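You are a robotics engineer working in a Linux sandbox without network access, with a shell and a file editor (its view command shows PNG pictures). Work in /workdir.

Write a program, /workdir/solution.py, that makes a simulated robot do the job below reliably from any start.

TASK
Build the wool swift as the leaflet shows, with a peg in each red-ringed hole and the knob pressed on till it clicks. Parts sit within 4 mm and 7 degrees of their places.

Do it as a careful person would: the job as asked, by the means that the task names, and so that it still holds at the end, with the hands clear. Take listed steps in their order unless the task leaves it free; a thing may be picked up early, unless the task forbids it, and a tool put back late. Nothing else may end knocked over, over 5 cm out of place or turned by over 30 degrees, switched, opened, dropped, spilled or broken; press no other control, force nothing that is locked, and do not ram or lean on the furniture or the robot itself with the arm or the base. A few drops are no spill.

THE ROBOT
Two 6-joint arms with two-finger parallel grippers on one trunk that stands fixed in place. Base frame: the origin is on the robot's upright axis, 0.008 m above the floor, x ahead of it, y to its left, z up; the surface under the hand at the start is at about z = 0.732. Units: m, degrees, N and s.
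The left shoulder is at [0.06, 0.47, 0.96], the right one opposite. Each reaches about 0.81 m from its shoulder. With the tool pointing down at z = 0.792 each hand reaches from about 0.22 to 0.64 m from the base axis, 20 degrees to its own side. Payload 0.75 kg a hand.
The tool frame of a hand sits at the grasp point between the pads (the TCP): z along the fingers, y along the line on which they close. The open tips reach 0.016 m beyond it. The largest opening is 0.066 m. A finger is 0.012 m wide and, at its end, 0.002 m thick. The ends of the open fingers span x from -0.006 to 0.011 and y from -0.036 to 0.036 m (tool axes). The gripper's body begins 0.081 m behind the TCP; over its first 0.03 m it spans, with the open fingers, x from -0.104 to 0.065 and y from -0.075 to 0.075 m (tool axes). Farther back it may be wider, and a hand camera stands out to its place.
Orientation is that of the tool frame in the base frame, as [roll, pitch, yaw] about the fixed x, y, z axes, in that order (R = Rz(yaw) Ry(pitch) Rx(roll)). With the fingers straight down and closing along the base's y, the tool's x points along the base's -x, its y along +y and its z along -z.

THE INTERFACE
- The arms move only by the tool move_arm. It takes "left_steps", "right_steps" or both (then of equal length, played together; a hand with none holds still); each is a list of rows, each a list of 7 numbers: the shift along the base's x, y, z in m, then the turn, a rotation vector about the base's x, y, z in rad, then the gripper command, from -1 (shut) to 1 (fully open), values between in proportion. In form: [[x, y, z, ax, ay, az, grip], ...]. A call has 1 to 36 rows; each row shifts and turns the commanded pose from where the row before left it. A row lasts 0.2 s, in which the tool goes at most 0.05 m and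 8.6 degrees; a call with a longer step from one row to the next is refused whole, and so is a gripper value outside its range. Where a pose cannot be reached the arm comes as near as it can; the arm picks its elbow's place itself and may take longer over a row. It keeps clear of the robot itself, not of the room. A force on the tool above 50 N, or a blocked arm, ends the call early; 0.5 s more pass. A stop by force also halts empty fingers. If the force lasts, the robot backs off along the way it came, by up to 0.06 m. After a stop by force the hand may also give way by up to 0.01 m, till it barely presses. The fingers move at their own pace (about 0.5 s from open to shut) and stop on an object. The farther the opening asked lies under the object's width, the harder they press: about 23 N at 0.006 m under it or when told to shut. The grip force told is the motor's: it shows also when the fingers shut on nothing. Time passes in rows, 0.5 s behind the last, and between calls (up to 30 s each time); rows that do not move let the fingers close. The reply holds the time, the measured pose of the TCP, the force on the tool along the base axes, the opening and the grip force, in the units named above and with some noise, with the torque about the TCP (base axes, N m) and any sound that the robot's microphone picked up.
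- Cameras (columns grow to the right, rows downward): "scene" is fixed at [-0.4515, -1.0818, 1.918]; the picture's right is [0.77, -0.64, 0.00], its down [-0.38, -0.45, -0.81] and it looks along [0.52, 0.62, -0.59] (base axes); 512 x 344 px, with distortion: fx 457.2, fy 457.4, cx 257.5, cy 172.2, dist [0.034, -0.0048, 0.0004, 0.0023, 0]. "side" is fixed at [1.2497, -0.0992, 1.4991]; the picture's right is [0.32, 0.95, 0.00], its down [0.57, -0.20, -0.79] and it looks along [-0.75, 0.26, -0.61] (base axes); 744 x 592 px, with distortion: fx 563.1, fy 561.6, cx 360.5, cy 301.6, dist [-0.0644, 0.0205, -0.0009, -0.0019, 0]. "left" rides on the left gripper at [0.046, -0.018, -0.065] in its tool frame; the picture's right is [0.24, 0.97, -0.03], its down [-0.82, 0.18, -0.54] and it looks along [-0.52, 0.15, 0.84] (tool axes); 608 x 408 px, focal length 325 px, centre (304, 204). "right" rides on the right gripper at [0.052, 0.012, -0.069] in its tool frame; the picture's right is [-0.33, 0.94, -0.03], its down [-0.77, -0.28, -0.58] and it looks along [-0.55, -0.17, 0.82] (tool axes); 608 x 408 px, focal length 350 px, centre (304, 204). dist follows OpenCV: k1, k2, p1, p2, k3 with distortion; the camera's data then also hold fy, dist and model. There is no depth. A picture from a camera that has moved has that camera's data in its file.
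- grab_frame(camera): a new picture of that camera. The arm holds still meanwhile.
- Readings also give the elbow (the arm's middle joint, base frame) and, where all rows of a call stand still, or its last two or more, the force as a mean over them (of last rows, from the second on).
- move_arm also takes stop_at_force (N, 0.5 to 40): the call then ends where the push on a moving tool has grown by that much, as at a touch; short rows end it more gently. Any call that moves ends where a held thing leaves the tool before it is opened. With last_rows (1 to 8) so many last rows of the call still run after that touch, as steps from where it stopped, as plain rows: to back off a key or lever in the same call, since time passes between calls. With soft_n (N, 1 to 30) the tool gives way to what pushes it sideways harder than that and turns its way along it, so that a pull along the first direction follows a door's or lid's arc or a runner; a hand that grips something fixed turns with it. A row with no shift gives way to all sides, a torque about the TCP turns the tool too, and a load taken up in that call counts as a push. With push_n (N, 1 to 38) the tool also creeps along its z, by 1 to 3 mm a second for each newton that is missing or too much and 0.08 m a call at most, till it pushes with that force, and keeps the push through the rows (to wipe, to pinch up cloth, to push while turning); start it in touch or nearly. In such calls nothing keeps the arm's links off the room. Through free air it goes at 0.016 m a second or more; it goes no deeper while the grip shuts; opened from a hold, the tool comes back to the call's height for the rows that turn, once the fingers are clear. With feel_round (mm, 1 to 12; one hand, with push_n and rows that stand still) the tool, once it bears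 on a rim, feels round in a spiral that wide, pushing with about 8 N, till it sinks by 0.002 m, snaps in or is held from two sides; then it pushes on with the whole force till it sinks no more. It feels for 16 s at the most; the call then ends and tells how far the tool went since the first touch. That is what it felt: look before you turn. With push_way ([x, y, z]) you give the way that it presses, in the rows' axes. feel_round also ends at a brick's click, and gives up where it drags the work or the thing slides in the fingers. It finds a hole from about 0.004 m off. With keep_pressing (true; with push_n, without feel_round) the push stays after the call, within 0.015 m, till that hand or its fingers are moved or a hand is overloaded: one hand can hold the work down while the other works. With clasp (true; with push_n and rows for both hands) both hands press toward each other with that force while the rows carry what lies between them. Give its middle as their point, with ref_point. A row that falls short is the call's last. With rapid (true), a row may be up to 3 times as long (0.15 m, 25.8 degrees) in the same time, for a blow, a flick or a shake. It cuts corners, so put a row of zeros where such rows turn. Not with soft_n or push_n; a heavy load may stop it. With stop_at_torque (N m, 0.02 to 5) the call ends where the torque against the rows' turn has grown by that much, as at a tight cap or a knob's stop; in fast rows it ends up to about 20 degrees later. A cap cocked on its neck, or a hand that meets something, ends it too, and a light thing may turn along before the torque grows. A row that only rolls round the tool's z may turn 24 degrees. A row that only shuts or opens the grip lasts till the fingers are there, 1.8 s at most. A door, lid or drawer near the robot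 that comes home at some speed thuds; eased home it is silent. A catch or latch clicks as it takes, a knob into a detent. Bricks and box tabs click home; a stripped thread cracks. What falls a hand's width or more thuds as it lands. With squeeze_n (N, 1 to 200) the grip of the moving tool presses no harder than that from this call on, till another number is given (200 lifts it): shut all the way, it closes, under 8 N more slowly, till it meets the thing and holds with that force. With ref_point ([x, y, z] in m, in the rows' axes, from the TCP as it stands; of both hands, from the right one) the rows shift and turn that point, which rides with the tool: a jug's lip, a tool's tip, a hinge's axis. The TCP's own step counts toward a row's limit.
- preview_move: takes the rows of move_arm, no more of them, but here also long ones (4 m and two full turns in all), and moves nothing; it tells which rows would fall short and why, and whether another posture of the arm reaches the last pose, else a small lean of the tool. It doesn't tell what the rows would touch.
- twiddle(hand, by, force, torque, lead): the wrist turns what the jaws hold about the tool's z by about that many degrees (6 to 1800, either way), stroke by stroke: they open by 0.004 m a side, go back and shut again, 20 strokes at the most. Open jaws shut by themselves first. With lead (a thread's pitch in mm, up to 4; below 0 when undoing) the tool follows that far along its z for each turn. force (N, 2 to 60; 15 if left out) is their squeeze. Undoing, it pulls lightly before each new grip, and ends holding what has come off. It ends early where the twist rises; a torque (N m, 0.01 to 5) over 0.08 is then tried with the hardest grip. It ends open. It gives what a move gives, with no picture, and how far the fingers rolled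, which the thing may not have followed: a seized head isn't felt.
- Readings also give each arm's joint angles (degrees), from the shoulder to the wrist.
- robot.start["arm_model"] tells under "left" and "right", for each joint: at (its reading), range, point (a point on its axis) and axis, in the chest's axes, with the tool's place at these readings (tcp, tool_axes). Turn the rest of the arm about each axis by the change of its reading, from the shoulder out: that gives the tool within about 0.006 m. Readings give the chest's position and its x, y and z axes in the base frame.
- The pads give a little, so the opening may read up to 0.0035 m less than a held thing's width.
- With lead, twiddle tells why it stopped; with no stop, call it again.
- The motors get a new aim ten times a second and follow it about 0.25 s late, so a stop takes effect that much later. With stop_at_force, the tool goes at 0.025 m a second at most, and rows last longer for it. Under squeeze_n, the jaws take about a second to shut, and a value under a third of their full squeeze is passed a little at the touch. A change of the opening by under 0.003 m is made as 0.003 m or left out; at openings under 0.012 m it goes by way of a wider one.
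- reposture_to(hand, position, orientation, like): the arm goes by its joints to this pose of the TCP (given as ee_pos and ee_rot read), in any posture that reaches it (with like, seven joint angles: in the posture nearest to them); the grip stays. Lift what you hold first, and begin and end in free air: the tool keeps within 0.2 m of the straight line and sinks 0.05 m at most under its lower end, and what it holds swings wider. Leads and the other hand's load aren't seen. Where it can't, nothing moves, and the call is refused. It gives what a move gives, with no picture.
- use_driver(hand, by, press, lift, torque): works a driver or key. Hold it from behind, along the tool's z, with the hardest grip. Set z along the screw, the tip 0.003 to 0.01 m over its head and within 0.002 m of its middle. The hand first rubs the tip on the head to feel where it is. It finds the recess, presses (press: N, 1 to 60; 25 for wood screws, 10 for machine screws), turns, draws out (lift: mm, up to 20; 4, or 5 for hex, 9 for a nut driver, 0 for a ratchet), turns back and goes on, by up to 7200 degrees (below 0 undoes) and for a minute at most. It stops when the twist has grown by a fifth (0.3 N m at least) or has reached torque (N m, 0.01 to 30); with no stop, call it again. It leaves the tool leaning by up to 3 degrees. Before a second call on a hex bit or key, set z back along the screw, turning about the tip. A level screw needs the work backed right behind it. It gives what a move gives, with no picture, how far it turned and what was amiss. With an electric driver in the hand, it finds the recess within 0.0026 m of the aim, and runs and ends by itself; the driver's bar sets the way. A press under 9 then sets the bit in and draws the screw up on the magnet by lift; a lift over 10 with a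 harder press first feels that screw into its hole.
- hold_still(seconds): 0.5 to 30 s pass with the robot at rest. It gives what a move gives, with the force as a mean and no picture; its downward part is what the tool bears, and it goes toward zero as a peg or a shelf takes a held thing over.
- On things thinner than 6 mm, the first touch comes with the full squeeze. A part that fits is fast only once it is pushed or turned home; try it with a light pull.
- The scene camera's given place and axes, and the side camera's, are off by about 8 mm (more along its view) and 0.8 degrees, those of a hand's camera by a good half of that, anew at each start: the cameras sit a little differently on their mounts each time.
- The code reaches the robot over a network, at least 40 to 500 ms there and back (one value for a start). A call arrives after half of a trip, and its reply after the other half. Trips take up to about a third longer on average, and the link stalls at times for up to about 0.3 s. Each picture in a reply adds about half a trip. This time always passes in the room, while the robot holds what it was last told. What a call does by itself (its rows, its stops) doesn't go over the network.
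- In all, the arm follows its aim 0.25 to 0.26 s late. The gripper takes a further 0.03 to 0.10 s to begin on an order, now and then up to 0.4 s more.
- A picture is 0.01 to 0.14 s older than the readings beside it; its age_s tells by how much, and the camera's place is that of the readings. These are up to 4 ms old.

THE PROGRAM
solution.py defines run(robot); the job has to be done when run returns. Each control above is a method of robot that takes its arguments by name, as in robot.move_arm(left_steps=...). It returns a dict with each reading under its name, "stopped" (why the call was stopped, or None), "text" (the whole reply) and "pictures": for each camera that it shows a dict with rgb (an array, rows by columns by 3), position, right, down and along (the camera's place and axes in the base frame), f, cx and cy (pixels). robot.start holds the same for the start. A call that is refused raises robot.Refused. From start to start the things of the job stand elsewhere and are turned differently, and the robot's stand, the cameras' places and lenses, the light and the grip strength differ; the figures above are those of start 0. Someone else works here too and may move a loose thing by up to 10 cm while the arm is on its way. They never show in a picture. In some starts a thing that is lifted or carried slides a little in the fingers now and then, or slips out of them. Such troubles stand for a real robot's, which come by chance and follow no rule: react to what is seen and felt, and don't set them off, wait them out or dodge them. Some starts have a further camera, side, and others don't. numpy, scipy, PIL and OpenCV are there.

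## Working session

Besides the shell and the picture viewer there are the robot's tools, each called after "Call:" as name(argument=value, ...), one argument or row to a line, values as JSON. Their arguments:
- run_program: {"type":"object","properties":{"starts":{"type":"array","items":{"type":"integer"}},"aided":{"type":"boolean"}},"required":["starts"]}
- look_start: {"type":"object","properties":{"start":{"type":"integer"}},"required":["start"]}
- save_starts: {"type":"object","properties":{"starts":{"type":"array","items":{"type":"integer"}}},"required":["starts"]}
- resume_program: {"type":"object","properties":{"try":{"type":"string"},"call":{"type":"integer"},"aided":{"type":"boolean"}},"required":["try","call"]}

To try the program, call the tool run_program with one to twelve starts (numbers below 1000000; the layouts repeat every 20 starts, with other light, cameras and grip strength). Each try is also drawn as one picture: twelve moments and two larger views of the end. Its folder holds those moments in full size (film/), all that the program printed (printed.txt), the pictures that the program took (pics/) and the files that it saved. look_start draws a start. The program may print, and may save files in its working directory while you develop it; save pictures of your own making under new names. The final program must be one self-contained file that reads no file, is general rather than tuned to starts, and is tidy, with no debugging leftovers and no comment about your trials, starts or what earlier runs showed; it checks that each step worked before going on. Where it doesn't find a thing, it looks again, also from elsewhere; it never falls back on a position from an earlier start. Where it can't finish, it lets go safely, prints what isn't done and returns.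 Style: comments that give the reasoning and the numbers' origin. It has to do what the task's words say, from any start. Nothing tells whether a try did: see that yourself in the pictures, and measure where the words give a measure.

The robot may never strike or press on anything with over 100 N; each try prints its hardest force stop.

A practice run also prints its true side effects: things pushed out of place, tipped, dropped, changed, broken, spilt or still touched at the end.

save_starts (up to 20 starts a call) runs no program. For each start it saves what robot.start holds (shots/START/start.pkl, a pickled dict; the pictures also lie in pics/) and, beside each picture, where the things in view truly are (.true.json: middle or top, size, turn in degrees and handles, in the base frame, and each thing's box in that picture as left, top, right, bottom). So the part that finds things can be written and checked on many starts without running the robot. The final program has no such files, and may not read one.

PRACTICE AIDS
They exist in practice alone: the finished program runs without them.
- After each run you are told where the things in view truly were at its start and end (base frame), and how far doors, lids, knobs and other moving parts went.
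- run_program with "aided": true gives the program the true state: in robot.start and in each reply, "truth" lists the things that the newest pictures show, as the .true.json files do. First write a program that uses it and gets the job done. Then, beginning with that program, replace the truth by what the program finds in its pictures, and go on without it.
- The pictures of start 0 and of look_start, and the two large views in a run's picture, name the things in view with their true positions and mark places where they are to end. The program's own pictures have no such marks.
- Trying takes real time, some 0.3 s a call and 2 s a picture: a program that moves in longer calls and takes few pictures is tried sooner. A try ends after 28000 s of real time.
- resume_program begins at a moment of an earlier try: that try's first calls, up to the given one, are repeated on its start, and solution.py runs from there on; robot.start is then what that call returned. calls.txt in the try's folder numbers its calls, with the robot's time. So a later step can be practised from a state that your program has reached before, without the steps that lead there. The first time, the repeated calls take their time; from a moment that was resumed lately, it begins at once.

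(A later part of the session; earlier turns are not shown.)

```bash
cd /workdir; cat src/00_head.py src/10_shape.py src/20_arm.py
```

```text
"""Builds the wool swift: foot, cross foot, spindle, bush, light arm, dark arm, knob, four pegs.

The readings of the arms are degrees off and the holes leave about a millimetre, so the program first
calibrates both arms and hand cameras on the grain of the board's felt. It then finds the parts by fitting
their shapes to the edges in the pictures. Each part is looked at again before it is gripped, in the fingers
over its seat, and after it is let go; a step that did not work is done again from wherever the part lies.

Units are metres and radians; poses are 4 x 4 matrices in the base frame.
"""
import contextlib
import functools
import itertools

import cv2
import numpy as np
from scipy.spatial import ConvexHull
from scipy.spatial.transform import Rotation

MM = 0.001
DEG = np.pi / 180
UP = np.array([0.0, 0.0, 1.0])


class Setback(Exception):
    """A step went wrong in a way that a fresh look and another try may mend."""


class Unreachable(Setback):
    """A move was not begun, because there is no safe way to make it."""


# ---------------------------------------------------------------- geometry

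def rot(vector):
    """Rotation matrix of a rotation vector."""
    return cv2.Rodrigues(np.asarray(vector, float))[0]


def rotvec(matrix):
    return Rotation.from_matrix(matrix).as_rotvec()


def rot_x(angle):
    return rot([angle, 0, 0])


def rot_y(angle):
    return rot([0, angle, 0])


def rot_z(angle):
    return rot([0, 0, angle])


def pose(position=(0, 0, 0), axes=None):
    result = np.eye(4)
    result[:3, 3] = position
    if axes is not None:
        result[:3, :3] = axes
    return result


def inverse(frame):
    return pose(-frame[:3, 3] @ frame[:3, :3], frame[:3, :3].T)


def apply(frame, points):
    return np.asarray(points) @ frame[:3, :3].T + frame[:3, 3]


def shifted(frame, shift):
    return pose(frame[:3, 3] + shift, frame[:3, :3])


def moved(frame, twist):
    """The frame shifted along and turned about its own axes."""
    return frame @ pose(twist[:3], rot(twist[3:6]))


def twist_between(start, end):
    """The twist for which moved(start, twist) is end."""
    step = inverse(start) @ end
    return np.r_[step[:3, 3], rotvec(step[:3, :3])]


def norm(vectors):
    return np.sqrt(np.sum(np.square(vectors), axis=-1))


def unit(vectors):
    return vectors / np.maximum(norm(vectors), 1e-12)[..., None]


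def bearing(vector):
    return np.arctan2(vector[1], vector[0])


def wrap(angle, period=2 * np.pi):
    return (angle + period / 2) % period - period / 2


def tilt_of(frame):
    return np.arccos(np.clip(frame[2, 2], -1, 1))


def blur(image, sigma):
    return cv2.GaussianBlur(image, (0, 0), sigma)


def vertex_offset(before, peak, after):
    """Where a parabola through three equally spaced values has its top, from the middle one."""
    return 0.5 * (before - after) / np.minimum(before + after - 2 * peak, -1e-9)


# ---------------------------------------------------------------- shapes

class Shape:
    """A rigid thing: convex solids, which hide and obstruct, and short pieces of edge to seek in pictures.

    Solids are given by their corners and edges as (middle, span, normal of one face, normal of the other), in mm.
    """

    def __init__(self, solids, edges=(), scale=1.0, spacing=6):
        hulls = [ConvexHull(np.array(corners, float)) for corners in solids]
        size = scale * MM
        self.planes = [np.unique(hull.equations.round(5), axis=0) * [1, 1, 1, size] for hull in hulls]
        self.corners = np.concatenate([hull.points for hull in hulls]) * size
        self.low, self.high = self.corners.min(0), self.corners.max(0)
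        self.middle = (self.low + self.high) / 2
        self.skin = np.concatenate([surface_points(hull, spacing) for hull in hulls]) * size
        self.edges = np.reshape(edges, (-1, 4, 3)) * np.array([size, size, 1, 1])[:, None]

    def outline(self, eye):
        """Middles and spans of the edges that show from here: silhouettes, and creases sharper than 40 degrees."""
        middles, spans, one, other = self.edges.transpose(1, 0, 2)
        faces_one, faces_other = np.sum((eye - middles) * one, 1) > 0, np.sum((eye - middles) * other, 1) > 0
        sharp = np.sum(one * other, 1) < np.cos(40 * DEG)
        shows = (faces_one != faces_other) | (faces_one & sharp)
        return middles[shows], spans[shows]

    def hides(self, points, eye, margin):
        """For each point, whether a solid, grown by the margin, cuts the line from it to the eye."""
        hidden = np.zeros(len(points), bool)
        for planes in self.planes:
            near, far = (ends @ planes[:, :3].T + planes[:, 3] - margin for ends in (points, eye))
            cut = near / (near - far + 1e-12)
            enters, leaves = np.where(near > 0, cut, 0).max(1), np.where(far > 0, cut, 1).min(1)
            hidden |= (enters < leaves) & ~np.any((near > 0) & (far > 0), 1)
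        return hidden

    def contains(self, points):
        return np.any([np.all(points @ planes[:, :3].T + planes[:, 3] < 0, 1) for planes in self.planes], 0)

    def distance(self, points, enough):
        """How near the nearest point comes (below 0: inside); no more than is enough."""
        points = points[np.all((points > self.low - enough) & (points < self.high + enough), 1)]
        return min((points @ planes[:, :3].T + planes[:, 3]).max(1).min(initial=enough) for planes in self.planes)


def surface_points(hull, spacing):
    points = [hull.points]
    for triangle in hull.points[hull.simplices]:
        count = int(1.5 * norm(triangle - np.roll(triangle, 1, 0)).max() / spacing) + 1
        i, j = np.triu_indices(count + 1)
        points.append(np.c_[i, j - i, count - j] @ triangle / count)
    points = np.concatenate(points)
    _, firsts = np.unique(np.round(points / spacing), axis=0, return_index=True)
    return points[np.union1d(firsts, hull.vertices)]


def box(low, high):
    return list(itertools.product(*zip(low, high)))


def straight_edge(start, end, one, other, piece=9):
    start, end = np.array(start, float), np.array(end, float)
    count = int(norm(end - start) / piece) + 1
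    span = (end - start) / count
    return [(start + (k + 0.5) * span, span, one, other) for k in range(count)]


def box_edges(low, high, piece=9):
    edges = []
    for along, a, b in ((0, 1, 2), (1, 2, 0), (2, 0, 1)):
        for sign_a, sign_b in itertools.product((-1, 1), repeat=2):
            one, other = sign_a * np.eye(3)[a], sign_b * np.eye(3)[b]
            start = np.where(one + other > 0, high, low)
            edges += straight_edge(start, np.where(np.arange(3) == along, high, start), one, other, piece)
    return edges


def spokes(count, phase=0.0):
    angles = (np.arange(count) + phase) * 2 * np.pi / count
    return np.c_[np.cos(angles), np.sin(angles), np.zeros(count)]


def rim_edge(middle, diameter, facing):
    """A hole's rim or a painted ring, on a face that looks up (1) or down (-1)."""
    return [(middle + out * diameter / 2, np.cross(UP, out) * diameter / 4, facing * UP, np.zeros(3))
            for out in spokes(10)]


def turned_shape(profile, scale, bore=0):
    """A part from the lathe, by its (radius, height) from the bottom up, with the bore that goes through it."""
    profile = np.array([(0, profile[0][1]), *profile, (0, profile[-1][1])], float)
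    normals = unit(np.diff(profile, axis=0)) @ [[0, -1], [1, 0]]

    def at(flat, out):
        return flat[0] * out + flat[1] * UP

    edges = []
    for corner, below, above in zip(profile[1:], normals, normals[1:]):
        count = 12 + int(corner[0])
        for out in spokes(count):
            span = np.cross(UP, out) * 2 * np.pi * corner[0] / count
            edges.append((at(corner, out), span, at(below, out), at(above, out)))
    solids = []
    for start, end, normal in zip(profile, profile[1:], normals):
        if end[1] > start[1]:
            solids.append([at(flat, out) for flat in (start, end) for out in spokes(12)])
        if end[1] > start[1] + 2:
            for before, out, after in zip(spokes(36, -0.5), spokes(36), spokes(36, 0.5)):
                edges += straight_edge(at(start, out), at(end, out), at(normal, before), at(normal, after), 6)
    if bore:
        edges += rim_edge(0 * UP, bore, -1) + rim_edge(profile[-1, 1] * UP, bore, 1)
    return Shape(solids, edges, scale)


def bar_shape(size, notch_up, scale, holes=(), rings=()):
    """A bar along x, lying on z = 0, with a half-lap notch a millimetre wider than itself and a hole in that."""
    length, width, height = size
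    end, side, notch = length / 2, width / 2, width / 2 + 0.5
    web, mouth, facing = (0, height, 1) if notch_up else (height, 0, -1)
    halves = [((notch, -side, 0), (end, side, height)), ((-end, -side, 0), (-notch, side, height))]
    middle = (-notch, -side, min(web, height / 2)), (notch, side, max(web, height / 2))
    edges = [edge for part in (*halves, middle) for edge in box_edges(*part) if abs(abs(edge[0][0]) - notch) > 0.1]
    for x in (-notch, notch):
        wall = np.array([-np.sign(x), 0, 0])
        lip = x * (1 + 0.7 / notch)   # the middle of its chamfer
        edges += straight_edge((lip, -side, mouth - 0.7 * facing), (lip, side, mouth - 0.7 * facing), facing * UP, wall)
        edges += straight_edge((x, -side, height / 2), (x, side, height / 2), facing * UP, wall)
        for y in (-side, side):
            edges += straight_edge((x, y, height / 2), (x, y, mouth), (0, np.sign(y), 0), wall, 12)
    edges += rim_edge(height / 2 * UP, CENTRE_HOLE, facing) + rim_edge(web * UP, CENTRE_HOLE, -facing)
    for x in holes:
        edges += rim_edge(np.array([x, 0, height - 0.6]), PEG_HOLE, 1)
    for x in rings:
        edges += rim_edge(np.array([x, 0, height]), RING, 1)
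    return Shape([box(*part) for part in (*halves, middle)], edges, scale)


def board_shape(scale):
    """The felt board (z = 0 on the felt, y along it) with the pegs' rack and the spindle's block, which are fixed."""
    corners = [np.r_[BOARD[:2] / 2 - inset, 0] for inset in (0, BOARD_RIM)]
    stands = [((26, -368, 0), (143, -264, 12.5)), ((-94, -275, 0), (-57, -238, 22))]
    edges = [edge for corner in corners for edge in box_edges(-corner - UP, corner, 20) if edge[0][2] == 0]
    edges += [edge for stand in stands for edge in box_edges(*stand)]
    return Shape([box(*stand) for stand in stands], edges, scale)


# The kit's sizes in mm, measured in the hand cameras' pictures. One scale for them all is found on the spot.
BOARD, BOARD_RIM = np.array([360.0, 880.0, 10.0]), 6
FOOT, ARM = (220, 36, 24), (335, 30, 20)
PEG_HOLES = (-150, -113, -76, 76, 113, 150)
CENTRE_HOLE, PEG_HOLE, RING = 11.8, 10.2, 21   # diameters as they show, within the holes' chamfers
SPINDLE = [(4.4, 0), (5, 1), (5, 57.5), (3.25, 57.5), (3.25, 67.5), (2.4, 69)]
BUSH = [(19, 0.5), (19, 15.5)]
KNOB = [(13.5, 0), (15, 2), (15, 16), (11.5, 21.5), (7, 24), (2, 25)]
PEG = [(3.7, 0), (4.35, 1), (4.35, 11.5), (7.8, 11.5), (7.6, 17), (6.4, 24), (6.4, 91), (9.3, 98), (8, 104), (3.5, 109)]

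# The robot's own shapes. A finger's inner face is y = 0 at its tip; it tapers as its own camera shows. The hand's
# body is as described, but split into rails, bracket, cameras and wrist as the fixed cameras show them.
FINGER = Shape([box((-2, 0, 16.4), (8.3, 2.5, 16.4)) + box((-37, 8, -81), (28, 44, -81))])
HAND = Shape([box((-42, -77, -150), (42, 77, -80)), box((-118, -27, -160), (-42, 27, -84)),
              box((42, -45, -110), (68, 45, -62)), box((-38, -38, -238), (38, 38, -150))], spacing=14)
FOREARM_SHAPE = Shape([box((-35, -40, -30), (35, 40, 300))], spacing=30)
PLATFORM = Shape([box((-180, -600, 773), (183, 600, 835))]
                 + [box((-10, y - 70, 835), (130, y + 70, 1000)) for y in (-470, 470)], spacing=200)


def skin_of(bodies):
    """Points all over some bodies; a body is a shape with its pose."""
    return np.concatenate([apply(frame, shape.skin) for shape, frame in bodies])


def clearance(points, bodies, enough):
    return min((shape.distance(apply(inverse(frame), points), enough) for shape, frame in bodies), default=enough)


def hidden_by(bodies, points, eye, margin):
    hidden = np.zeros(len(points), bool)
    for shape, frame in bodies:
        back = inverse(frame)
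        hidden |= shape.hides(apply(back, points), apply(back, eye), margin)
    return hidden


# ---------------------------------------------------------------- the arms

# Link lengths as robot.start["arm_model"] gives them; its third joint is a dummy.
JOINTS = [0, 1, 3, 4, 5, 6]
UPPER_ARM = np.array([0.05955, 0.0, 0.3])
FOREARM = 0.3
WRIST_TO_TCP = 0.1997
# The part of the joints' ranges that keeps off a straight elbow and a straight wrist, and the part that is easy.
USABLE = np.array([[-120, -70, 28, -130, 10, -172], [120, 70, 168, 130, 122, 172]]) * DEG
EASY = np.array([[-80, -30, 70, -40, 35, -90], [80, 52, 140, 40, 100, 90]]) * DEG
FINGERS_DOWN = np.diag([-1.0, 1.0, -1.0])
STIFFNESS = np.array([100, 230, 340, 75, 100, 10])   # of the joints in N m a radian, measured by pressing
FULL_OPENING = 0.066
MAX_ROWS = 36


def eased(rows, gentleness):
    """The shares of a way that are done after each of at least so many rows, starting and ending slowly."""
    share = np.linspace(0, 1, int(np.ceil(rows - 0.01)) + 1)[1:]
    return share - gentleness * np.sin(2 * np.pi * share) / (2 * np.pi)


class Arm:
    """One arm: its kinematics, its calibration, and moves that make up for sag and friction."""

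    def __init__(self, robot, name):
        self.robot, self.name = robot, name
        self.side = 1 if name == "left" else -1
        self.shoulder = np.array([0.06, 0.47 * self.side, 0.96])
        self.other = None                # the other arm
        self.trim = np.zeros(6)          # what the command needs beyond the model of sag and friction
        self.heading = np.zeros(6)       # which way each joint was last driven
        self.opening = FULL_OPENING
        self.held = None                 # the part in the fingers,
        self.hold = None                 # and its pose in the tool frame
        self.clicks = 0                  # how many were heard while this arm moved
        self.read(robot.start)
        self.mount = inverse(self.read_pose) @ told_camera_pose(robot.start["pictures"][name])
        self.set_errors(np.zeros(17))
        self.aim = self.joints.copy()
        self.command = self.forward(self.joints + self.lead(self.joints))

    def set_errors(self, errors):
        """Takes on a calibration: six joint zeros, the camera's twist on its mount, the base's shift and tilt."""
        self.errors, self.zero_error = errors, errors[:6]
        self.camera = moved(self.mount, errors[6:12])
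        self.base = moved(pose(self.shoulder), np.r_[errors[12:], 0]) @ pose(-self.shoulder)

    def read(self, reply):
        self.reply = reply
        axes = Rotation.from_euler("xyz", reply[self.name + "_ee_rot"], degrees=True).as_matrix()
        self.read_pose = pose(reply[self.name + "_ee_pos"], axes)
        # The pose is read ten times finer than the joint angles.
        joints = self.solve(self.read_pose)
        self.joints = np.array(reply[self.name + "_joint angles"])[JOINTS] * DEG if joints is None else joints
        self.gap = reply[self.name + "_finger_gap"]

    def links(self, joints):
        """Elbow, wrist and tool pose for these joint angles. The left arm's rolling joints are mirrored."""
        swing, shoulder, elbow, roll, pitch, spin = joints
        upper = rot_z(-self.side * swing) @ rot_y(shoulder)
        fore = upper @ rot_y(elbow)
        axes = fore @ rot_z(-self.side * roll) @ rot_y(pitch) @ rot_z(-self.side * spin)
        elbow_at = self.shoulder + upper @ UPPER_ARM
        wrist_at = elbow_at + fore[:, 2] * FOREARM
        return elbow_at, wrist_at, pose(wrist_at + axes[:, 2] * WRIST_TO_TCP, axes)

    def forward(self, joints):
        return self.links(joints)[2]

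    def solve(self, tool):
        """Joint angles for a tool pose (elbow up, wrist bent down), or None if it is out of reach."""
        wrist = tool[:3, 3] - tool[:3, 2] * WRIST_TO_TCP - self.shoulder
        distance, upper = norm(wrist), norm(UPPER_ARM)
        if not 0.1 < distance < upper + FOREARM:
            return None
        crank = np.arctan2(UPPER_ARM[0], UPPER_ARM[2])
        bend = np.arccos((distance ** 2 - upper ** 2 - FOREARM ** 2) / (2 * upper * FOREARM))
        shoulder = (np.arctan2(norm(wrist[:2]), wrist[2]) - crank
                    - np.arctan2(FOREARM * np.sin(bend), upper + FOREARM * np.cos(bend)))
        swing = bearing(wrist)
        rest = (rot_z(swing) @ rot_y(shoulder + bend + crank)).T @ tool[:3, :3]
        roll, spin = np.arctan2(rest[1, 2], rest[0, 2]), np.arctan2(rest[2, 1], -rest[2, 0])
        return np.array([-self.side * swing, shoulder, bend + crank, -self.side * roll, tilt_of(rest),
                         -self.side * spin])

    def tool_at(self, joints):
        """The true pose of the tool when the joints read these angles."""
        return self.base @ self.forward(joints + self.zero_error)

    @property
    def tool(self):
        return self.tool_at(self.joints)

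    def joints_for(self, tool):
        """What the joints read with the tool at a true pose, or None if that is beyond their usable ranges."""
        joints = self.solve(inverse(self.base) @ tool)
        if joints is None:
            return None
        joints -= self.zero_error
        return joints if np.all((joints > USABLE[0]) & (joints < USABLE[1])) else None

    def reach(self, tool):
        joints = self.joints_for(tool)
        if joints is None:
            raise Unreachable(f"the {self.name} arm cannot reach there")
        return joints

    def strain(self, tool):
        """How awkward a tool pose is: 0 if easy, infinite if it leaves a joint no room for corrections."""
        joints = self.joints_for(tool)
        if joints is None:
            return np.inf
        excess = np.maximum(((joints - EASY) / (USABLE - EASY)).max(0), 0)
        return excess @ excess if excess.max() < 0.85 else np.inf

    def bodies(self, joints, opening):
        """Both fingers, the hand and the forearm."""
        elbow, wrist, tool = self.links(joints + self.zero_error)
        tool = self.base @ tool
        finger = pose([0, opening / 2, 0])
        forearm = rot_z(bearing(wrist - self.shoulder)) @ rot_y(joints[1] + joints[2])
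        return [(FINGER, tool @ finger), (FINGER, tool @ np.diag([1, -1, 1, 1]) @ finger), (HAND, tool),
                (FOREARM_SHAPE, pose(elbow, forearm))]

    def laden(self, joints):
        """The arm's bodies with what it holds."""
        load = [(self.held.shape, self.tool_at(joints) @ self.hold)] if self.held else []
        return self.bodies(joints, max(self.gap, self.opening)) + load

    def lead(self, joints):
        """How far the command has to lie beyond the joint angles that the arm is to come to rest at.

        Measured on this robot: gravity pulls shoulder, elbow and wrist below their command, and friction leaves
        a dead band on either side, which at the shoulder grows with the reach (2.3 degrees wide at 0.55 m).
        """
        reach = norm(self.forward(joints)[:2, 3] - self.shoulder[:2])
        band = np.clip(3.0 * (reach - 0.22), 0.2, 1.1)
        sag = np.array([0, 0.2 - band, -0.42, 0, -0.35, 0])
        return (sag + self.heading * np.array([0.08, band, 0.3, 0.1, 0.15, 0.1])) * DEG

    def row_to(self, joints, wind_up=0.0):
        """The rows that take the command to where the joints read these angles, and by the wind-up beyond."""
        step = joints - self.aim
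        self.heading = np.clip(self.heading + step / (0.12 * DEG), -1, 1)
        self.aim = joints
        target = self.forward(joints + self.lead(joints) + self.trim + wind_up)
        twist = np.r_[target[:3, 3] - self.command[:3, 3], rotvec(target[:3, :3] @ self.command[:3, :3].T)]
        self.command = target
        count = int(max(norm(twist[:3]) / 0.048, norm(twist[3:]) / (8.3 * DEG))) + 1
        return [twist / count] * count

    def play(self, rows):
        grip = 2 * self.opening / FULL_OPENING - 1
        for first in range(0, len(rows), MAX_ROWS):
            steps = [[*map(float, row), float(grip)] for row in rows[first:first + MAX_ROWS]]
            self.read(self.robot.move_arm(**{self.name + "_steps": steps}))
            self.clicks += any(sound in str(self.reply.get("heard")) for sound in ("click", "snap"))
            if self.reply["stopped"] or "out of reach" in self.reply["text"]:
                self.restart()
                raise Setback(f"the {self.name} arm did not get there: {self.reply['stopped'] or 'out of reach'}")

    def restart(self):
        """After a stop the robot goes on from where the arm stands."""
        self.aim, self.command = self.joints.copy(), self.read_pose.copy()
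        self.trim, self.heading = np.zeros(6), np.zeros(6)

    def follow(self, *ways):
        """Goes along ways of joint angles, one set to a row. The arm lags by a row, so it waits at the corners."""
        rows = []
        for way in filter(len, ways):
            rows += [row for joints in way for row in self.row_to(joints)] + [np.zeros(6)]
        self.play(rows)

    def line(self, start, end, step=0.02):
        """The straight way between two true tool poses, slow near its ends, or None if it leaves the reach."""
        twist = twist_between(start, end)
        shares = eased(max(norm(twist[:3]) / step, norm(twist[3:]) / (6 * DEG)), 0.7)
        way = [self.joints_for(moved(start, twist * share)) for share in shares]
        return None if any(joints is None for joints in way) else way

    def swing(self, start, end, step=0.035):
        """The way between two sets of joint angles when all joints turn evenly."""
        tools = [self.forward(joints) for joints in np.linspace(start, end, 7)]
        twists = np.array([twist_between(a, b) for a, b in zip(tools, tools[1:])])
        shares = eased(6 * max(norm(twists[:, :3]).max() / step, norm(twists[:, 3:]).max() / (6.5 * DEG)), 0.25)
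        return [start + (end - start) * share for share in shares]

    def glide(self, goal, step=0.012):
        way = self.line(self.tool_at(self.aim), goal, step)
        if way is None:
            raise Unreachable(f"the {self.name} arm cannot reach there")
        self.follow(way)

    def miss(self, goal, point):
        """From where a point of the tool frame is to where it would be with the tool at the goal."""
        return apply(goal, point) - apply(self.tool, point)

    def nudge(self, goal, point, push=0):
        """One correcting move that brings a point of the tool frame to where the goal pose has it.

        The joints stick and slip by about a millimetre, the wrist's by half a degree, so not all six coordinates
        can be met. What counts is the point's place in plan; its height and the tool's turn count less.
        For a push (N) straight down, each joint is wound up by its share of it: merely aiming lower would drag
        the work outward, since the joints are unequally stiff.
        """
        def error(tool):
            return np.r_[apply(goal, point) - apply(tool, point), rotvec(goal[:3, :3] @ tool[:3, :3].T)]

        now = error(self.tool)
        slope = np.array([now - error(self.tool_at(self.joints + d)) for d in 1e-4 * np.eye(6)]).T / 1e-4
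        weighted = slope.T / np.array([0.3 * MM, 0.3 * MM, 0.8 * MM, 0.7 * DEG, 0.7 * DEG, 0.7 * DEG]) ** 2
        cure = np.linalg.solve(weighted @ slope + np.eye(6) / DEG ** 2, weighted)
        # What the last move left undone is partly chance and partly a lasting error: learn half of it,
        # but not the height that the work holds the tool at.
        undone = np.clip(self.aim - self.joints, -DEG, DEG)
        self.trim += 0.5 * (undone - cure[:, 2] * (slope[2] @ undone) if push else undone)
        self.aim = self.joints.copy()
        self.play(self.row_to(self.joints + cure @ now, -push * slope[2] / STIFFNESS))

    def settle(self, goal, point, within, height_within=1.5 * MM, tries=10):
        """Nudges the tool till the point is at its place."""
        for _ in range(tries):
            miss = self.miss(goal, point)
            if norm(miss[:2]) < within and abs(miss[2]) < height_within:
                break
            self.nudge(goal, point)

    def sink(self, way, point, top, bottom, pushes):
        """Lowers the tool in short steps along a way, which gives its pose by a height; returns the last height.

        It is lined up over the top, where it may first touch. It ends at the bottom, at a click, or when each of
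        the pushes (N) in turn has failed to get it on.
        """
        def height():
            return -self.miss(way(0), point)[2]

        self.glide(way(top + 6 * MM))
        self.settle(way(top + 3.5 * MM), point, 0.7 * MM)
        trim, clicks, stalls = self.trim.copy(), self.clicks, 0
        for _ in range(50):
            before = height()
            if before < bottom or stalls == len(pushes) or self.clicks > clicks:
                break
            push = pushes[stalls]
            self.nudge(way(before if push else max(before - 3 * MM, bottom - 1.5 * MM)), point, push)
            trace("   sink", push, height() / MM, self.miss(way(height()), point)[:2] / MM, self.reply[self.name + "_contact_force"])
            stalls = stalls + 1 if before - height() < (1.5 if push else 0.6) * MM else 0
            if not stalls and height() > bottom + 3 * MM:
                self.settle(way(height()), point, 1.3 * MM, tries=2)
        self.trim = trim
        return height()

    def set_opening(self, opening):
        """Moves the fingers alone; they may take 0.5 s to begin and as long again to get there."""
        self.opening = float(np.clip(opening, 0, FULL_OPENING))
        self.play([np.zeros(6)] * 4)

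    def grips(self, part):
        """Whether the shut fingers stand as far apart as the part is wide; the pads give by up to 3.5 mm."""
        return -4.5 * MM < self.gap - part.width < 3 * MM
```

```bash
cd /workdir; cat src/50_part.py src/60_bench.py
```

```text
# ---------------------------------------------------------------- the kit

PAD = np.array([2.5, 0, 7]) * MM   # the middle of the fingers' pads in the tool frame


def grip_at(point, lean, bite=0.0):
    """The tool's pose in a part's frame: pads at a point, leaning about the line on which they close."""
    return pose(point, rot_y(-lean) @ FINGERS_DOWN) @ pose(-PAD - bite * UP)


def resting(shape, axes, level):
    """The pose at which a shape, turned like this, rests on a level with its middle over the origin."""
    lowest = (shape.corners @ axes[2]).min()
    return pose([*-axes[:2] @ shape.middle, level - lowest], axes)


class Part:
    """A part of the kit. Its frame has z up as it sits in the swift, from the middle of its underside."""

    def __init__(self, name, shape, width):
        self.name, self.shape = name, shape
        self.width = width                   # between the fingers
        self.height = shape.high[2]
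        self.contrast = 1.0                  # how plainly its edges show, against wood's
        self.pose = None
        self.mounted = False

    @property
    def body(self):
        return self.shape, self.pose

    @property
    def middle(self):
        return apply(self.pose, self.shape.middle)


class Bar(Part):
    """A foot or an arm."""

    turns = (0, np.pi)                       # the turns about its z that leave it the same
    plays = (18 * MM, 12 * MM, 7 * MM)       # how much wider than it the fingers may open, if there is room

    def __init__(self, name, size, notch_up, scale, holes=()):
        self.make_shape = functools.partial(bar_shape, size, notch_up, scale, holes)
        super().__init__(name, self.make_shape(), size[1] * scale * MM)

    def grips(self):
        """Costs and grips: as near the middle as the crossing bar lets the fingers be."""
        for beside, side, lean in itertools.product((16, 26, 45), (-1, 1), range(-40, 41, 10)):
            point = [side * (self.width / 2 + beside * MM), 0, self.height / 2 + 4 * MM]
            yield (beside / 30) ** 2 + (lean / 45) ** 2, grip_at(point, lean * DEG)

    def candidates(self, search, level, count, askew):
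        """Likely poses on a level: flat, or askew, as when one side rests on the board's edge."""
        turns = np.arange(0, np.pi, 4.5 * MM / self.shape.high[0])
        return [frame for roll in ((-26, -13, 13, 26) if askew else (0,))
                for frame in search.lying(self.shape, resting(self.shape, rot_x(roll * DEG), level), turns, count)]

    def tidied(self, frame):
        return frame

    def may_look(self, colour):
        """Wood is warm in colour or burnt out to white, never green."""
        red, green, blue = colour
        return red > 0.97 * green and red > blue


class Round(Part):
    """The spindle, the bush, the knob or a peg."""

    turns = np.arange(0, 360, 15) * DEG
    plays = (20 * MM, 14 * MM)

    def __init__(self, name, profile, scale, grip_heights, may_look, bore=0):
        self.profile, self.grip_heights = np.array(profile) * scale * MM, np.array(grip_heights) * MM
        self.may_look, self.reversible = may_look, bore > 0
        super().__init__(name, turned_shape(profile, scale, bore), 2 * self.radius_at(self.grip_heights[0]))

    def radius_at(self, height):
        return np.interp(height, self.profile[:, 1], self.profile[:, 0])

    def grips(self):
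        """Costs and grips. A little lean shows the part's tip to the camera; a rod that lies takes fingertips."""
        bites = (0, 5, 8.5) if tilt_of(self.pose) > 45 * DEG else (0,)
        for (rank, height), bite, lean in itertools.product(enumerate(self.grip_heights), bites, range(-60, 61, 5)):
            yield 0.2 * rank + 0.2 * bite + ((lean - 15) / 45) ** 2, grip_at(height * UP, lean * DEG, bite * MM)

    def candidates(self, search, level, count, askew):
        """Likely poses on a level: upright, by its top or its sides, or askew, which is on its side."""
        if askew:
            turns = np.arange(0, 2 * np.pi, 6 * MM / self.height)
            return search.lying(self.shape, resting(self.shape, rot_y(np.pi / 2), level), turns, count)
        found = search.lying(self.shape, pose(level * UP), [0], count)
        if not self.reversible:
            ribs = [(self.radius_at(z), z) for z in self.height * np.array([0.38, 0.5, 0.62, 0.78, 0.92])]
            found += search.standing(pose(level * UP), ribs[:5 if self.height > 2 * self.width else 3], count)
        return found

    def tidied(self, frame):
        """The same pose with y level, as the grips need it, and a bush the right way up."""
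        if self.reversible and frame[2, 2] < 0:
            frame = frame @ pose(self.height * UP, rot_x(np.pi))
        return frame @ pose(axes=rot_z(bearing(frame[2, :2])))


def is_red(colour):
    return colour[0] > 1.5 * max(colour[1:])


def is_pale(colour):
    return min(colour) > 0.6 * max(colour)


def is_grey(colour):
    return is_pale(colour) and 45 < min(colour) < 215


def is_yellowish(colour):
    red, green, blue = colour
    return red > 1.1 * blue and 0.58 * red < green < 1.03 * red


# ---------------------------------------------------------------- the bench: what is where, and getting about

# Poses for the first look round, varied so that every joint's error shows. The TCP's x, its y to the arm's own
# side, its height over the table, then the lean outward, the lean sideways and the spin in degrees.
SURVEY = [(0.33, 0.30, 0.30, -20, 0, 0), (0.24, 0.33, 0.22, -15, 10, 60), (0.42, 0.35, 0.26, -25, -10, 80),
          (0.50, 0.33, 0.22, -15, 0, 10), (0.52, 0.28, 0.26, 5, 10, -70), (0.40, 0.24, 0.20, -15, -12, -50),
          (0.27, 0.16, 0.24, -15, 0, 30), (0.42, 0.12, 0.27, 0, 12, 70), (0.33, 0.03, 0.22, -5, 0, 10),
          (0.38, -0.03, 0.17, 25, 0, 45), (0.44, 0.02, 0.19, 25, -10, -40), (0.46, 0.06, 0.18, 20, 5, 110),
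          (0.36, 0.02, 0.17, 10, 10, -85), (0.45, 0.05, 0.18, 30, 0, 0)]
REST = (0.32, 0.38, 0.24, -5, 0, 0)
# Where parts may lie, from the board's middle: the table up to its near edge and its ends, and a little beyond the board.
WORK_AREA = box((-0.19, -0.58, 0), (0.29, 0.58, 0))
TABLE_HEIGHT = 0.75   # roughly, as described; the felt's own height comes from the calibration
SEEN, PLAIN = 0.22, 0.36   # supports from which a fit is believed, and beyond doubt; wrong ones get about 0.1


def survey_pose(arm, x, y, height, lean, side_lean, spin):
    place = np.array([x, y * arm.side, TABLE_HEIGHT + height])
    axes = rot_z(bearing(place - arm.shoulder)) @ rot_y(-lean * DEG) @ rot_x(arm.side * side_lean * DEG)
    return pose(place, axes @ rot_z(arm.side * spin * DEG) @ FINGERS_DOWN)


def cheapest(options, *further_costs):
    """The cheapest of (cost, option) pairs. Further costs are slow, so they are asked only where they can matter."""
    least, best = np.inf, None
    for cost, option in sorted(options, key=lambda pair: pair[0]):
        for further_cost in further_costs:
            cost += further_cost(option) if cost < least else 0
        if cost < least:
            least, best = cost, option
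    return least, best


def spreads(shift, rise, roll, turn):
    """What a Fit lets a resting part do, from mm and degrees."""
    return [shift * MM, shift * MM, rise * MM, roll * DEG, min(roll, turn) * DEG, turn * DEG, 0]


class Bench:
    """The robot's knowledge of the board and the parts, and its ways of looking and moving among them."""

    def __init__(self, robot):
        self.arms = left, right = Arm(robot, "left"), Arm(robot, "right")
        left.other, right.other = right, left
        self.parts = []
        self.level = TABLE_HEIGHT                # of the felt
        self.board, self.scale = None, 1.0
        self.ground, self.fixtures, self.clutter = [], [(PLATFORM, np.eye(4))], []

    # ---- moving

    def bodies(self, without=None):
        """All that stands on the ground."""
        absent = [without] + [arm.held for arm in self.arms]
        return self.fixtures + [part.body for part in self.parts if part.pose is not None and part not in absent]

    def route(self, arm, goal):
        """The ways that take the tool to a pose: up, across as low as is safe, and down. None if there are none."""
        obstacles = self.bodies() + self.ground
        other_arm = arm.other.laden(arm.other.joints)

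        def is_free(joints, room):
            points = skin_of(arm.laden(joints))
            return clearance(points, obstacles, room) >= room and clearance(points, other_arm, 0.025) >= 0.025

        def climbs(start):
            for height in (0, 0.02, 0.04, 0.07, 0.10, 0.14, 0.18):
                way = arm.line(arm.tool_at(start), shifted(arm.tool_at(start), height * UP))
                if way is None or way and clearance(skin_of(arm.laden(way[-1])), other_arm, 0.02) < 0.02:
                    return
                if is_free([start, *way][-1], 0.02):
                    yield height, [start, *way]

        def blocked(ends):
            up, down = ends
            return 0 if all(is_free(joints, 0.018) for joints in arm.swing(up[-1], down[-1], 0.02)) else np.inf

        pairs = itertools.product(climbs(arm.aim), climbs(arm.reach(goal)))
        _, ends = cheapest([(a + b, (up, down)) for (a, up), (b, down) in pairs], blocked)
        return ends and (ends[0][1:], arm.swing(ends[0][-1], ends[1][-1]), ends[1][-2::-1])

    def travel(self, arm, goal):
        ways = self.route(arm, goal)
        if ways is None:
            raise Unreachable(f"the {arm.name} arm has no free way")
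        arm.follow(*ways)

    def park(self, arm):
        rest = survey_pose(arm, *REST)
        if norm(arm.miss(rest, PAD)) > 0.04:
            self.travel(arm, rest)

    # ---- looking

    def look(self, points, earlier=(), arms=None, distance=0.16, keep_off=()):
        """A new view of some points, from another side than the earlier views and with little in the way."""
        centre = points.mean(0)
        points = points[::len(points) // 60 + 1]
        sights = [unit(centre - view.eye) for view in earlier]
        options = []
        for arm in arms or [arm for arm in self.arms if not arm.held]:
            camera, radial = arm.camera, bearing(centre - arm.shoulder)
            for turn, lean, side_lean in itertools.product(range(-90, 91, 30), range(-20, 56, 15), range(-40, 41, 20)):
                axes = rot_z(radial + turn * DEG) @ rot_y(-lean * DEG) @ rot_x(side_lean * DEG) @ FINGERS_DOWN
                # The fingers fill the picture's lower corners, so aim with its middle or its upper half.
                for row, farther in itertools.product((-0.35, -0.05), (1, 1.25, 1.6)):
                    sight = axes @ camera[:3, :3] @ unit(np.array([0, row, 1]))
                    tool = pose(centre - sight * distance * farther - axes @ camera[:3, 3], axes)
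                    sameness = sum(np.exp((sight @ other - 1) / 0.2) for other in sights)
                    options.append((arm.strain(tool) + 3 * sameness + 2 * farther + (sight[2] + 0.7) ** 2 * 4
                                    + norm(arm.miss(tool, PAD)), (arm, tool)))

        def hindrance(option):
            arm, tool = option
            own = arm.bodies(arm.joints_for(tool), FULL_OPENING)
            busy = arm.other.bodies(arm.other.joints, arm.other.gap) if arm.other.held else []
            load = arm.other.laden(arm.other.joints) if busy else []
            skin = skin_of(own)
            if clearance(skin, self.bodies() + self.ground + self.clutter + load + list(keep_off), 0.03) < 0.03:
                return np.inf
            eye = tool @ arm.camera
            local = apply(inverse(eye), points)
            outside = np.any(abs(local[:, :2]) > local[:, 2:] * [0.8, 0.55], 1)
            return 4 * np.mean(outside | hidden_by(own[:2] + busy + self.fixtures[:1], points, eye[:3, 3], 2 * MM))

        def cut_off(option):
            return np.inf if option[0].other.held and self.route(*option) is None else 0

        _, choice = cheapest(options, hindrance, cut_off)
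        if choice is None:
            raise Unreachable("there is no place to look from")
        arm, tool = choice
        arm.opening = FULL_OPENING
        self.make_way(arm, tool)
        self.travel(arm, tool)
        return View(arm)

    def make_way(self, arm, goal):
        """Parks the other arm if it is idle and near this one's way."""
        other = arm.other
        way = np.linspace(arm.joints, arm.joints_for(goal), 5)
        points = np.concatenate([skin_of(arm.laden(joints)) for joints in way])
        if not other.held and clearance(points, other.laden(other.joints), 0.06) < 0.06:
            self.park(other)

    def look_at(self, part, earlier=(), arms=None):
        distance = 0.14 + 0.25 * norm(part.shape.high - part.shape.low)
        return self.look(apply(part.pose, part.shape.skin), earlier, arms, distance)

    def fit(self, part, guess, views, spread):
        heading = guess[:3, 0] if tilt_of(guess) < 45 * DEG or isinstance(part, Bar) else guess[:3, 2]
        pivot = pose(apply(guess, part.shape.middle), rot_z(bearing(heading)))
        loads = [arm.laden(arm.joints)[-1] for arm in self.arms if arm.held]
        return Fit(part.shape, guess, pivot, spread, views, self.bodies(part) + loads)

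    def refit(self, part, views, spread=spreads(4, 2, 3, 3), guess=None):
        """Corrects a part's pose by these views; tells whether they show it near where it was thought to be."""
        fit = self.fit(part, part.pose if guess is None else guess, views, spread)
        trace("refit", part.name, "support", fit.support, "moved", (apply(fit.pose, part.shape.middle) - part.middle) / MM, "tilt", tilt_of(fit.pose) / DEG, "doubt", fit.doubt(part.shape.middle) / MM, show=(views, part.shape, fit.pose))
        seen = fit.support > SEEN * part.contrast
        if seen:
            part.pose = part.tidied(fit.pose)
        return seen

    def colour_of(self, shape, frame, views, others):
        """The colour of what the views show at a shape's upper half."""
        points = apply(frame, shape.middle + 0.7 * (shape.skin - shape.middle))
        points = points[points[:, 2] >= np.percentile(points[:, 2], 65)]
        seen = [(view, points[view.shows(points, others)]) for view in views]
        colours = [sample(view.rgb, view.project(spots)[None])[0] for view, spots in seen if len(spots)]
        return np.median(np.concatenate(colours), 0) if colours else np.zeros(3)

    # ---- finding

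    def find(self, parts, search, levels):
        """Gives poses to as many of some like parts as a search shows at these levels; tells whether to all."""
        part, fits = parts[0], []
        for askew, enough in ((False, PLAIN), (True, SEEN)):
            for each in parts:
                each.pose = None
            guesses = [guess for level in levels for guess in part.candidates(search, level, len(parts) + 5, askew)]
            for guess in guesses:
                if self.is_vacant(part, guess, 0.5):
                    fit = self.fit(part, guess, search.views, spreads(3, 3, 6, 2 if isinstance(part, Bar) else 6))
                    trace("   candidate", part.name, guess[:3, 3].round(3), "support", fit.support, "tilt", tilt_of(fit.pose) / DEG, self.colour_of(part.shape, fit.pose, search.views, self.bodies())) if fit.support > 0.15 else 0
                    if fit.support > SEEN * part.contrast and part.may_look(self.colour_of(part.shape, fit.pose, search.views, self.bodies())):
                        fits.append(fit)
            for each in parts:
                _, best = cheapest((-fit.support, fit) for fit in fits if self.is_vacant(each, fit.pose, 0.12))
                if best and best.support > enough * part.contrast:
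                    each.pose = each.tidied(best.pose)
                    trace("found", each.name, each.middle.round(3), "support", best.support, "tilt", tilt_of(each.pose) / DEG)
            if parts[-1].pose is not None:
                return True
        return False

    def is_vacant(self, part, frame, share):
        """Whether no more than a share of the part would be inside other things at this pose."""
        points = apply(frame, part.shape.middle + 0.8 * (part.shape.skin - part.shape.middle))
        inside = [shape.contains(apply(inverse(at), points)) for shape, at in self.bodies(part)[len(self.fixtures):]]
        return not inside or np.any(inside, 0).mean() <= share

    def locate(self, part):
        """Looks at a part from two sides, after seeking it if need be, and returns those views."""
        for sought in (False, True):
            if sought:
                self.seek(part)
            views = [self.look_at(part)]
            views.append(self.look_at(part, views, [views[0].arm]))
            if self.refit(part, views):
                return views
        raise Setback(f"the {part.name} cannot be made out")

    def seek(self, part):
        """Finds a part that is not where it was: first round about there, then all over the board and beside it."""
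        last = part.pose
        # It may lie on the table, on the felt, or on any bar.
        tops = [each.pose[2, 3] + each.height for each in self.parts if isinstance(each, Bar) and each.mounted]
        levels = [self.level, self.table, *np.unique(np.rint(np.array(tops) / LAYER)) * LAYER]
        everywhere = [apply(self.board, [x, y, 0]) for x, ys in ((-0.09, (-0.46, 0.46)), (0.12, (0.46, -0.46)))
                      for y in np.linspace(*ys, 7)]
        rounds = [everywhere] if last is None else [[*part.middle[:2], self.level] + 0.07 * spokes(5), everywhere]
        views = []
        for spots in rounds:
            for spot in spots:
                with contextlib.suppress(Unreachable):
                    views.append(self.look(spot + 0.08 * spokes(12), views[-2:], distance=0.25))
            if self.find([part], Search(views, apply(self.board, WORK_AREA)), levels):
                return
            part.pose = last
        raise Setback(f"the {part.name} is nowhere to be seen")

    @property
    def table(self):
        return self.level - BOARD[2] * self.scale * MM

    def survey(self):
        """Looks round with both hands, calibrates them, finds the board, and returns the views."""
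        def visit(arm, *where):
            arm.follow(arm.swing(arm.aim, arm.solve(survey_pose(arm, *where))))

        for arm in self.arms:
            visit(arm, *SURVEY[0])
        views = []
        for ahead in (0.0, 0.05):
            for arm in self.arms:
                for x, *rest in SURVEY:
                    visit(arm, x + ahead, *rest)
                    views.append(View(arm))
                visit(arm, *REST)
            self.level, doubt = calibrate(self.arms, views, TABLE_HEIGHT)
            trace("level", self.level, "doubt", doubt / MM)
            if doubt < 0.5 * MM:
                self.find_board(views)
                return views
        raise Setback("the arms could not be calibrated on the felt")

    def find_board(self, views):
        """The board's pose and the kit's scale: roughly from where the views are green, then by the edges."""
        grid = level_grid(*WORKSPACE, 3 * MM, self.level)
        green, seen = np.sum([[view.from_above(image, grid) * (norm(grid - view.eye) < 0.6)
                               for image in (view.felt() * view.unscreened, view.unscreened)] for view in views], 0)
        share = ((green - 0.5 * seen) / (seen + 1)).astype(np.float32)
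        options = []
        for turn, scale in itertools.product(np.arange(-20, 21) * DEG, np.arange(0.9, 1.03, 0.02)):
            rows, columns = (BOARD[:2] - 2 * BOARD_RIM) * scale / 3
            middle = grid.mean((0, 1))
            turned = (grid - middle) @ rot_z(turn).T + middle
            upright = sample(share, (turned - grid[0, 0])[..., 1::-1] / (3 * MM))
            score = cv2.boxFilter(upright, -1, (round(columns), round(rows)), normalize=False,
                                  borderType=cv2.BORDER_CONSTANT)
            options.append((-score.max(), (pose(turned.reshape(-1, 3)[score.argmax()], rot_z(turn)), scale)))
        self.board, self.scale = cheapest(options)[1]
        for _ in range(2):
            fit = Fit(board_shape(self.scale), self.board, self.board, [6 * MM, 8 * MM, 0, 0, 0, DEG, 0.015], views)
            trace("board", fit.pose[:3, 3], bearing(fit.pose[:3, 0]) / DEG, self.scale * fit.growth, "support", fit.support, fit.state)
            self.board, self.scale = fit.pose, self.scale * fit.growth
        if fit.support < SEEN:
            raise Setback("the board is not to be seen")
        half, thickness = BOARD[:2] / 2, BOARD[2]
        slabs = [box((*-half, -thickness), (*half, 0)), box((-400, -900, -50), (900, 900, -thickness))]
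        self.ground = [(Shape(slabs, scale=self.scale, spacing=500), self.board)]
        shelf = box((60, 595, -100), (900, 900, 900))   # it stands at the table's left end
        self.fixtures += [(board_shape(self.scale), self.board), (Shape([shelf], spacing=500), self.board)]
        # What lies beyond the board is not the kit's and is not looked into: looks keep well above it.
        beyond = box((half[0] + 30, -900, 0), (900, 900, 120))
        self.clutter = [(Shape([beyond], scale=self.scale, spacing=500), self.board)]
```

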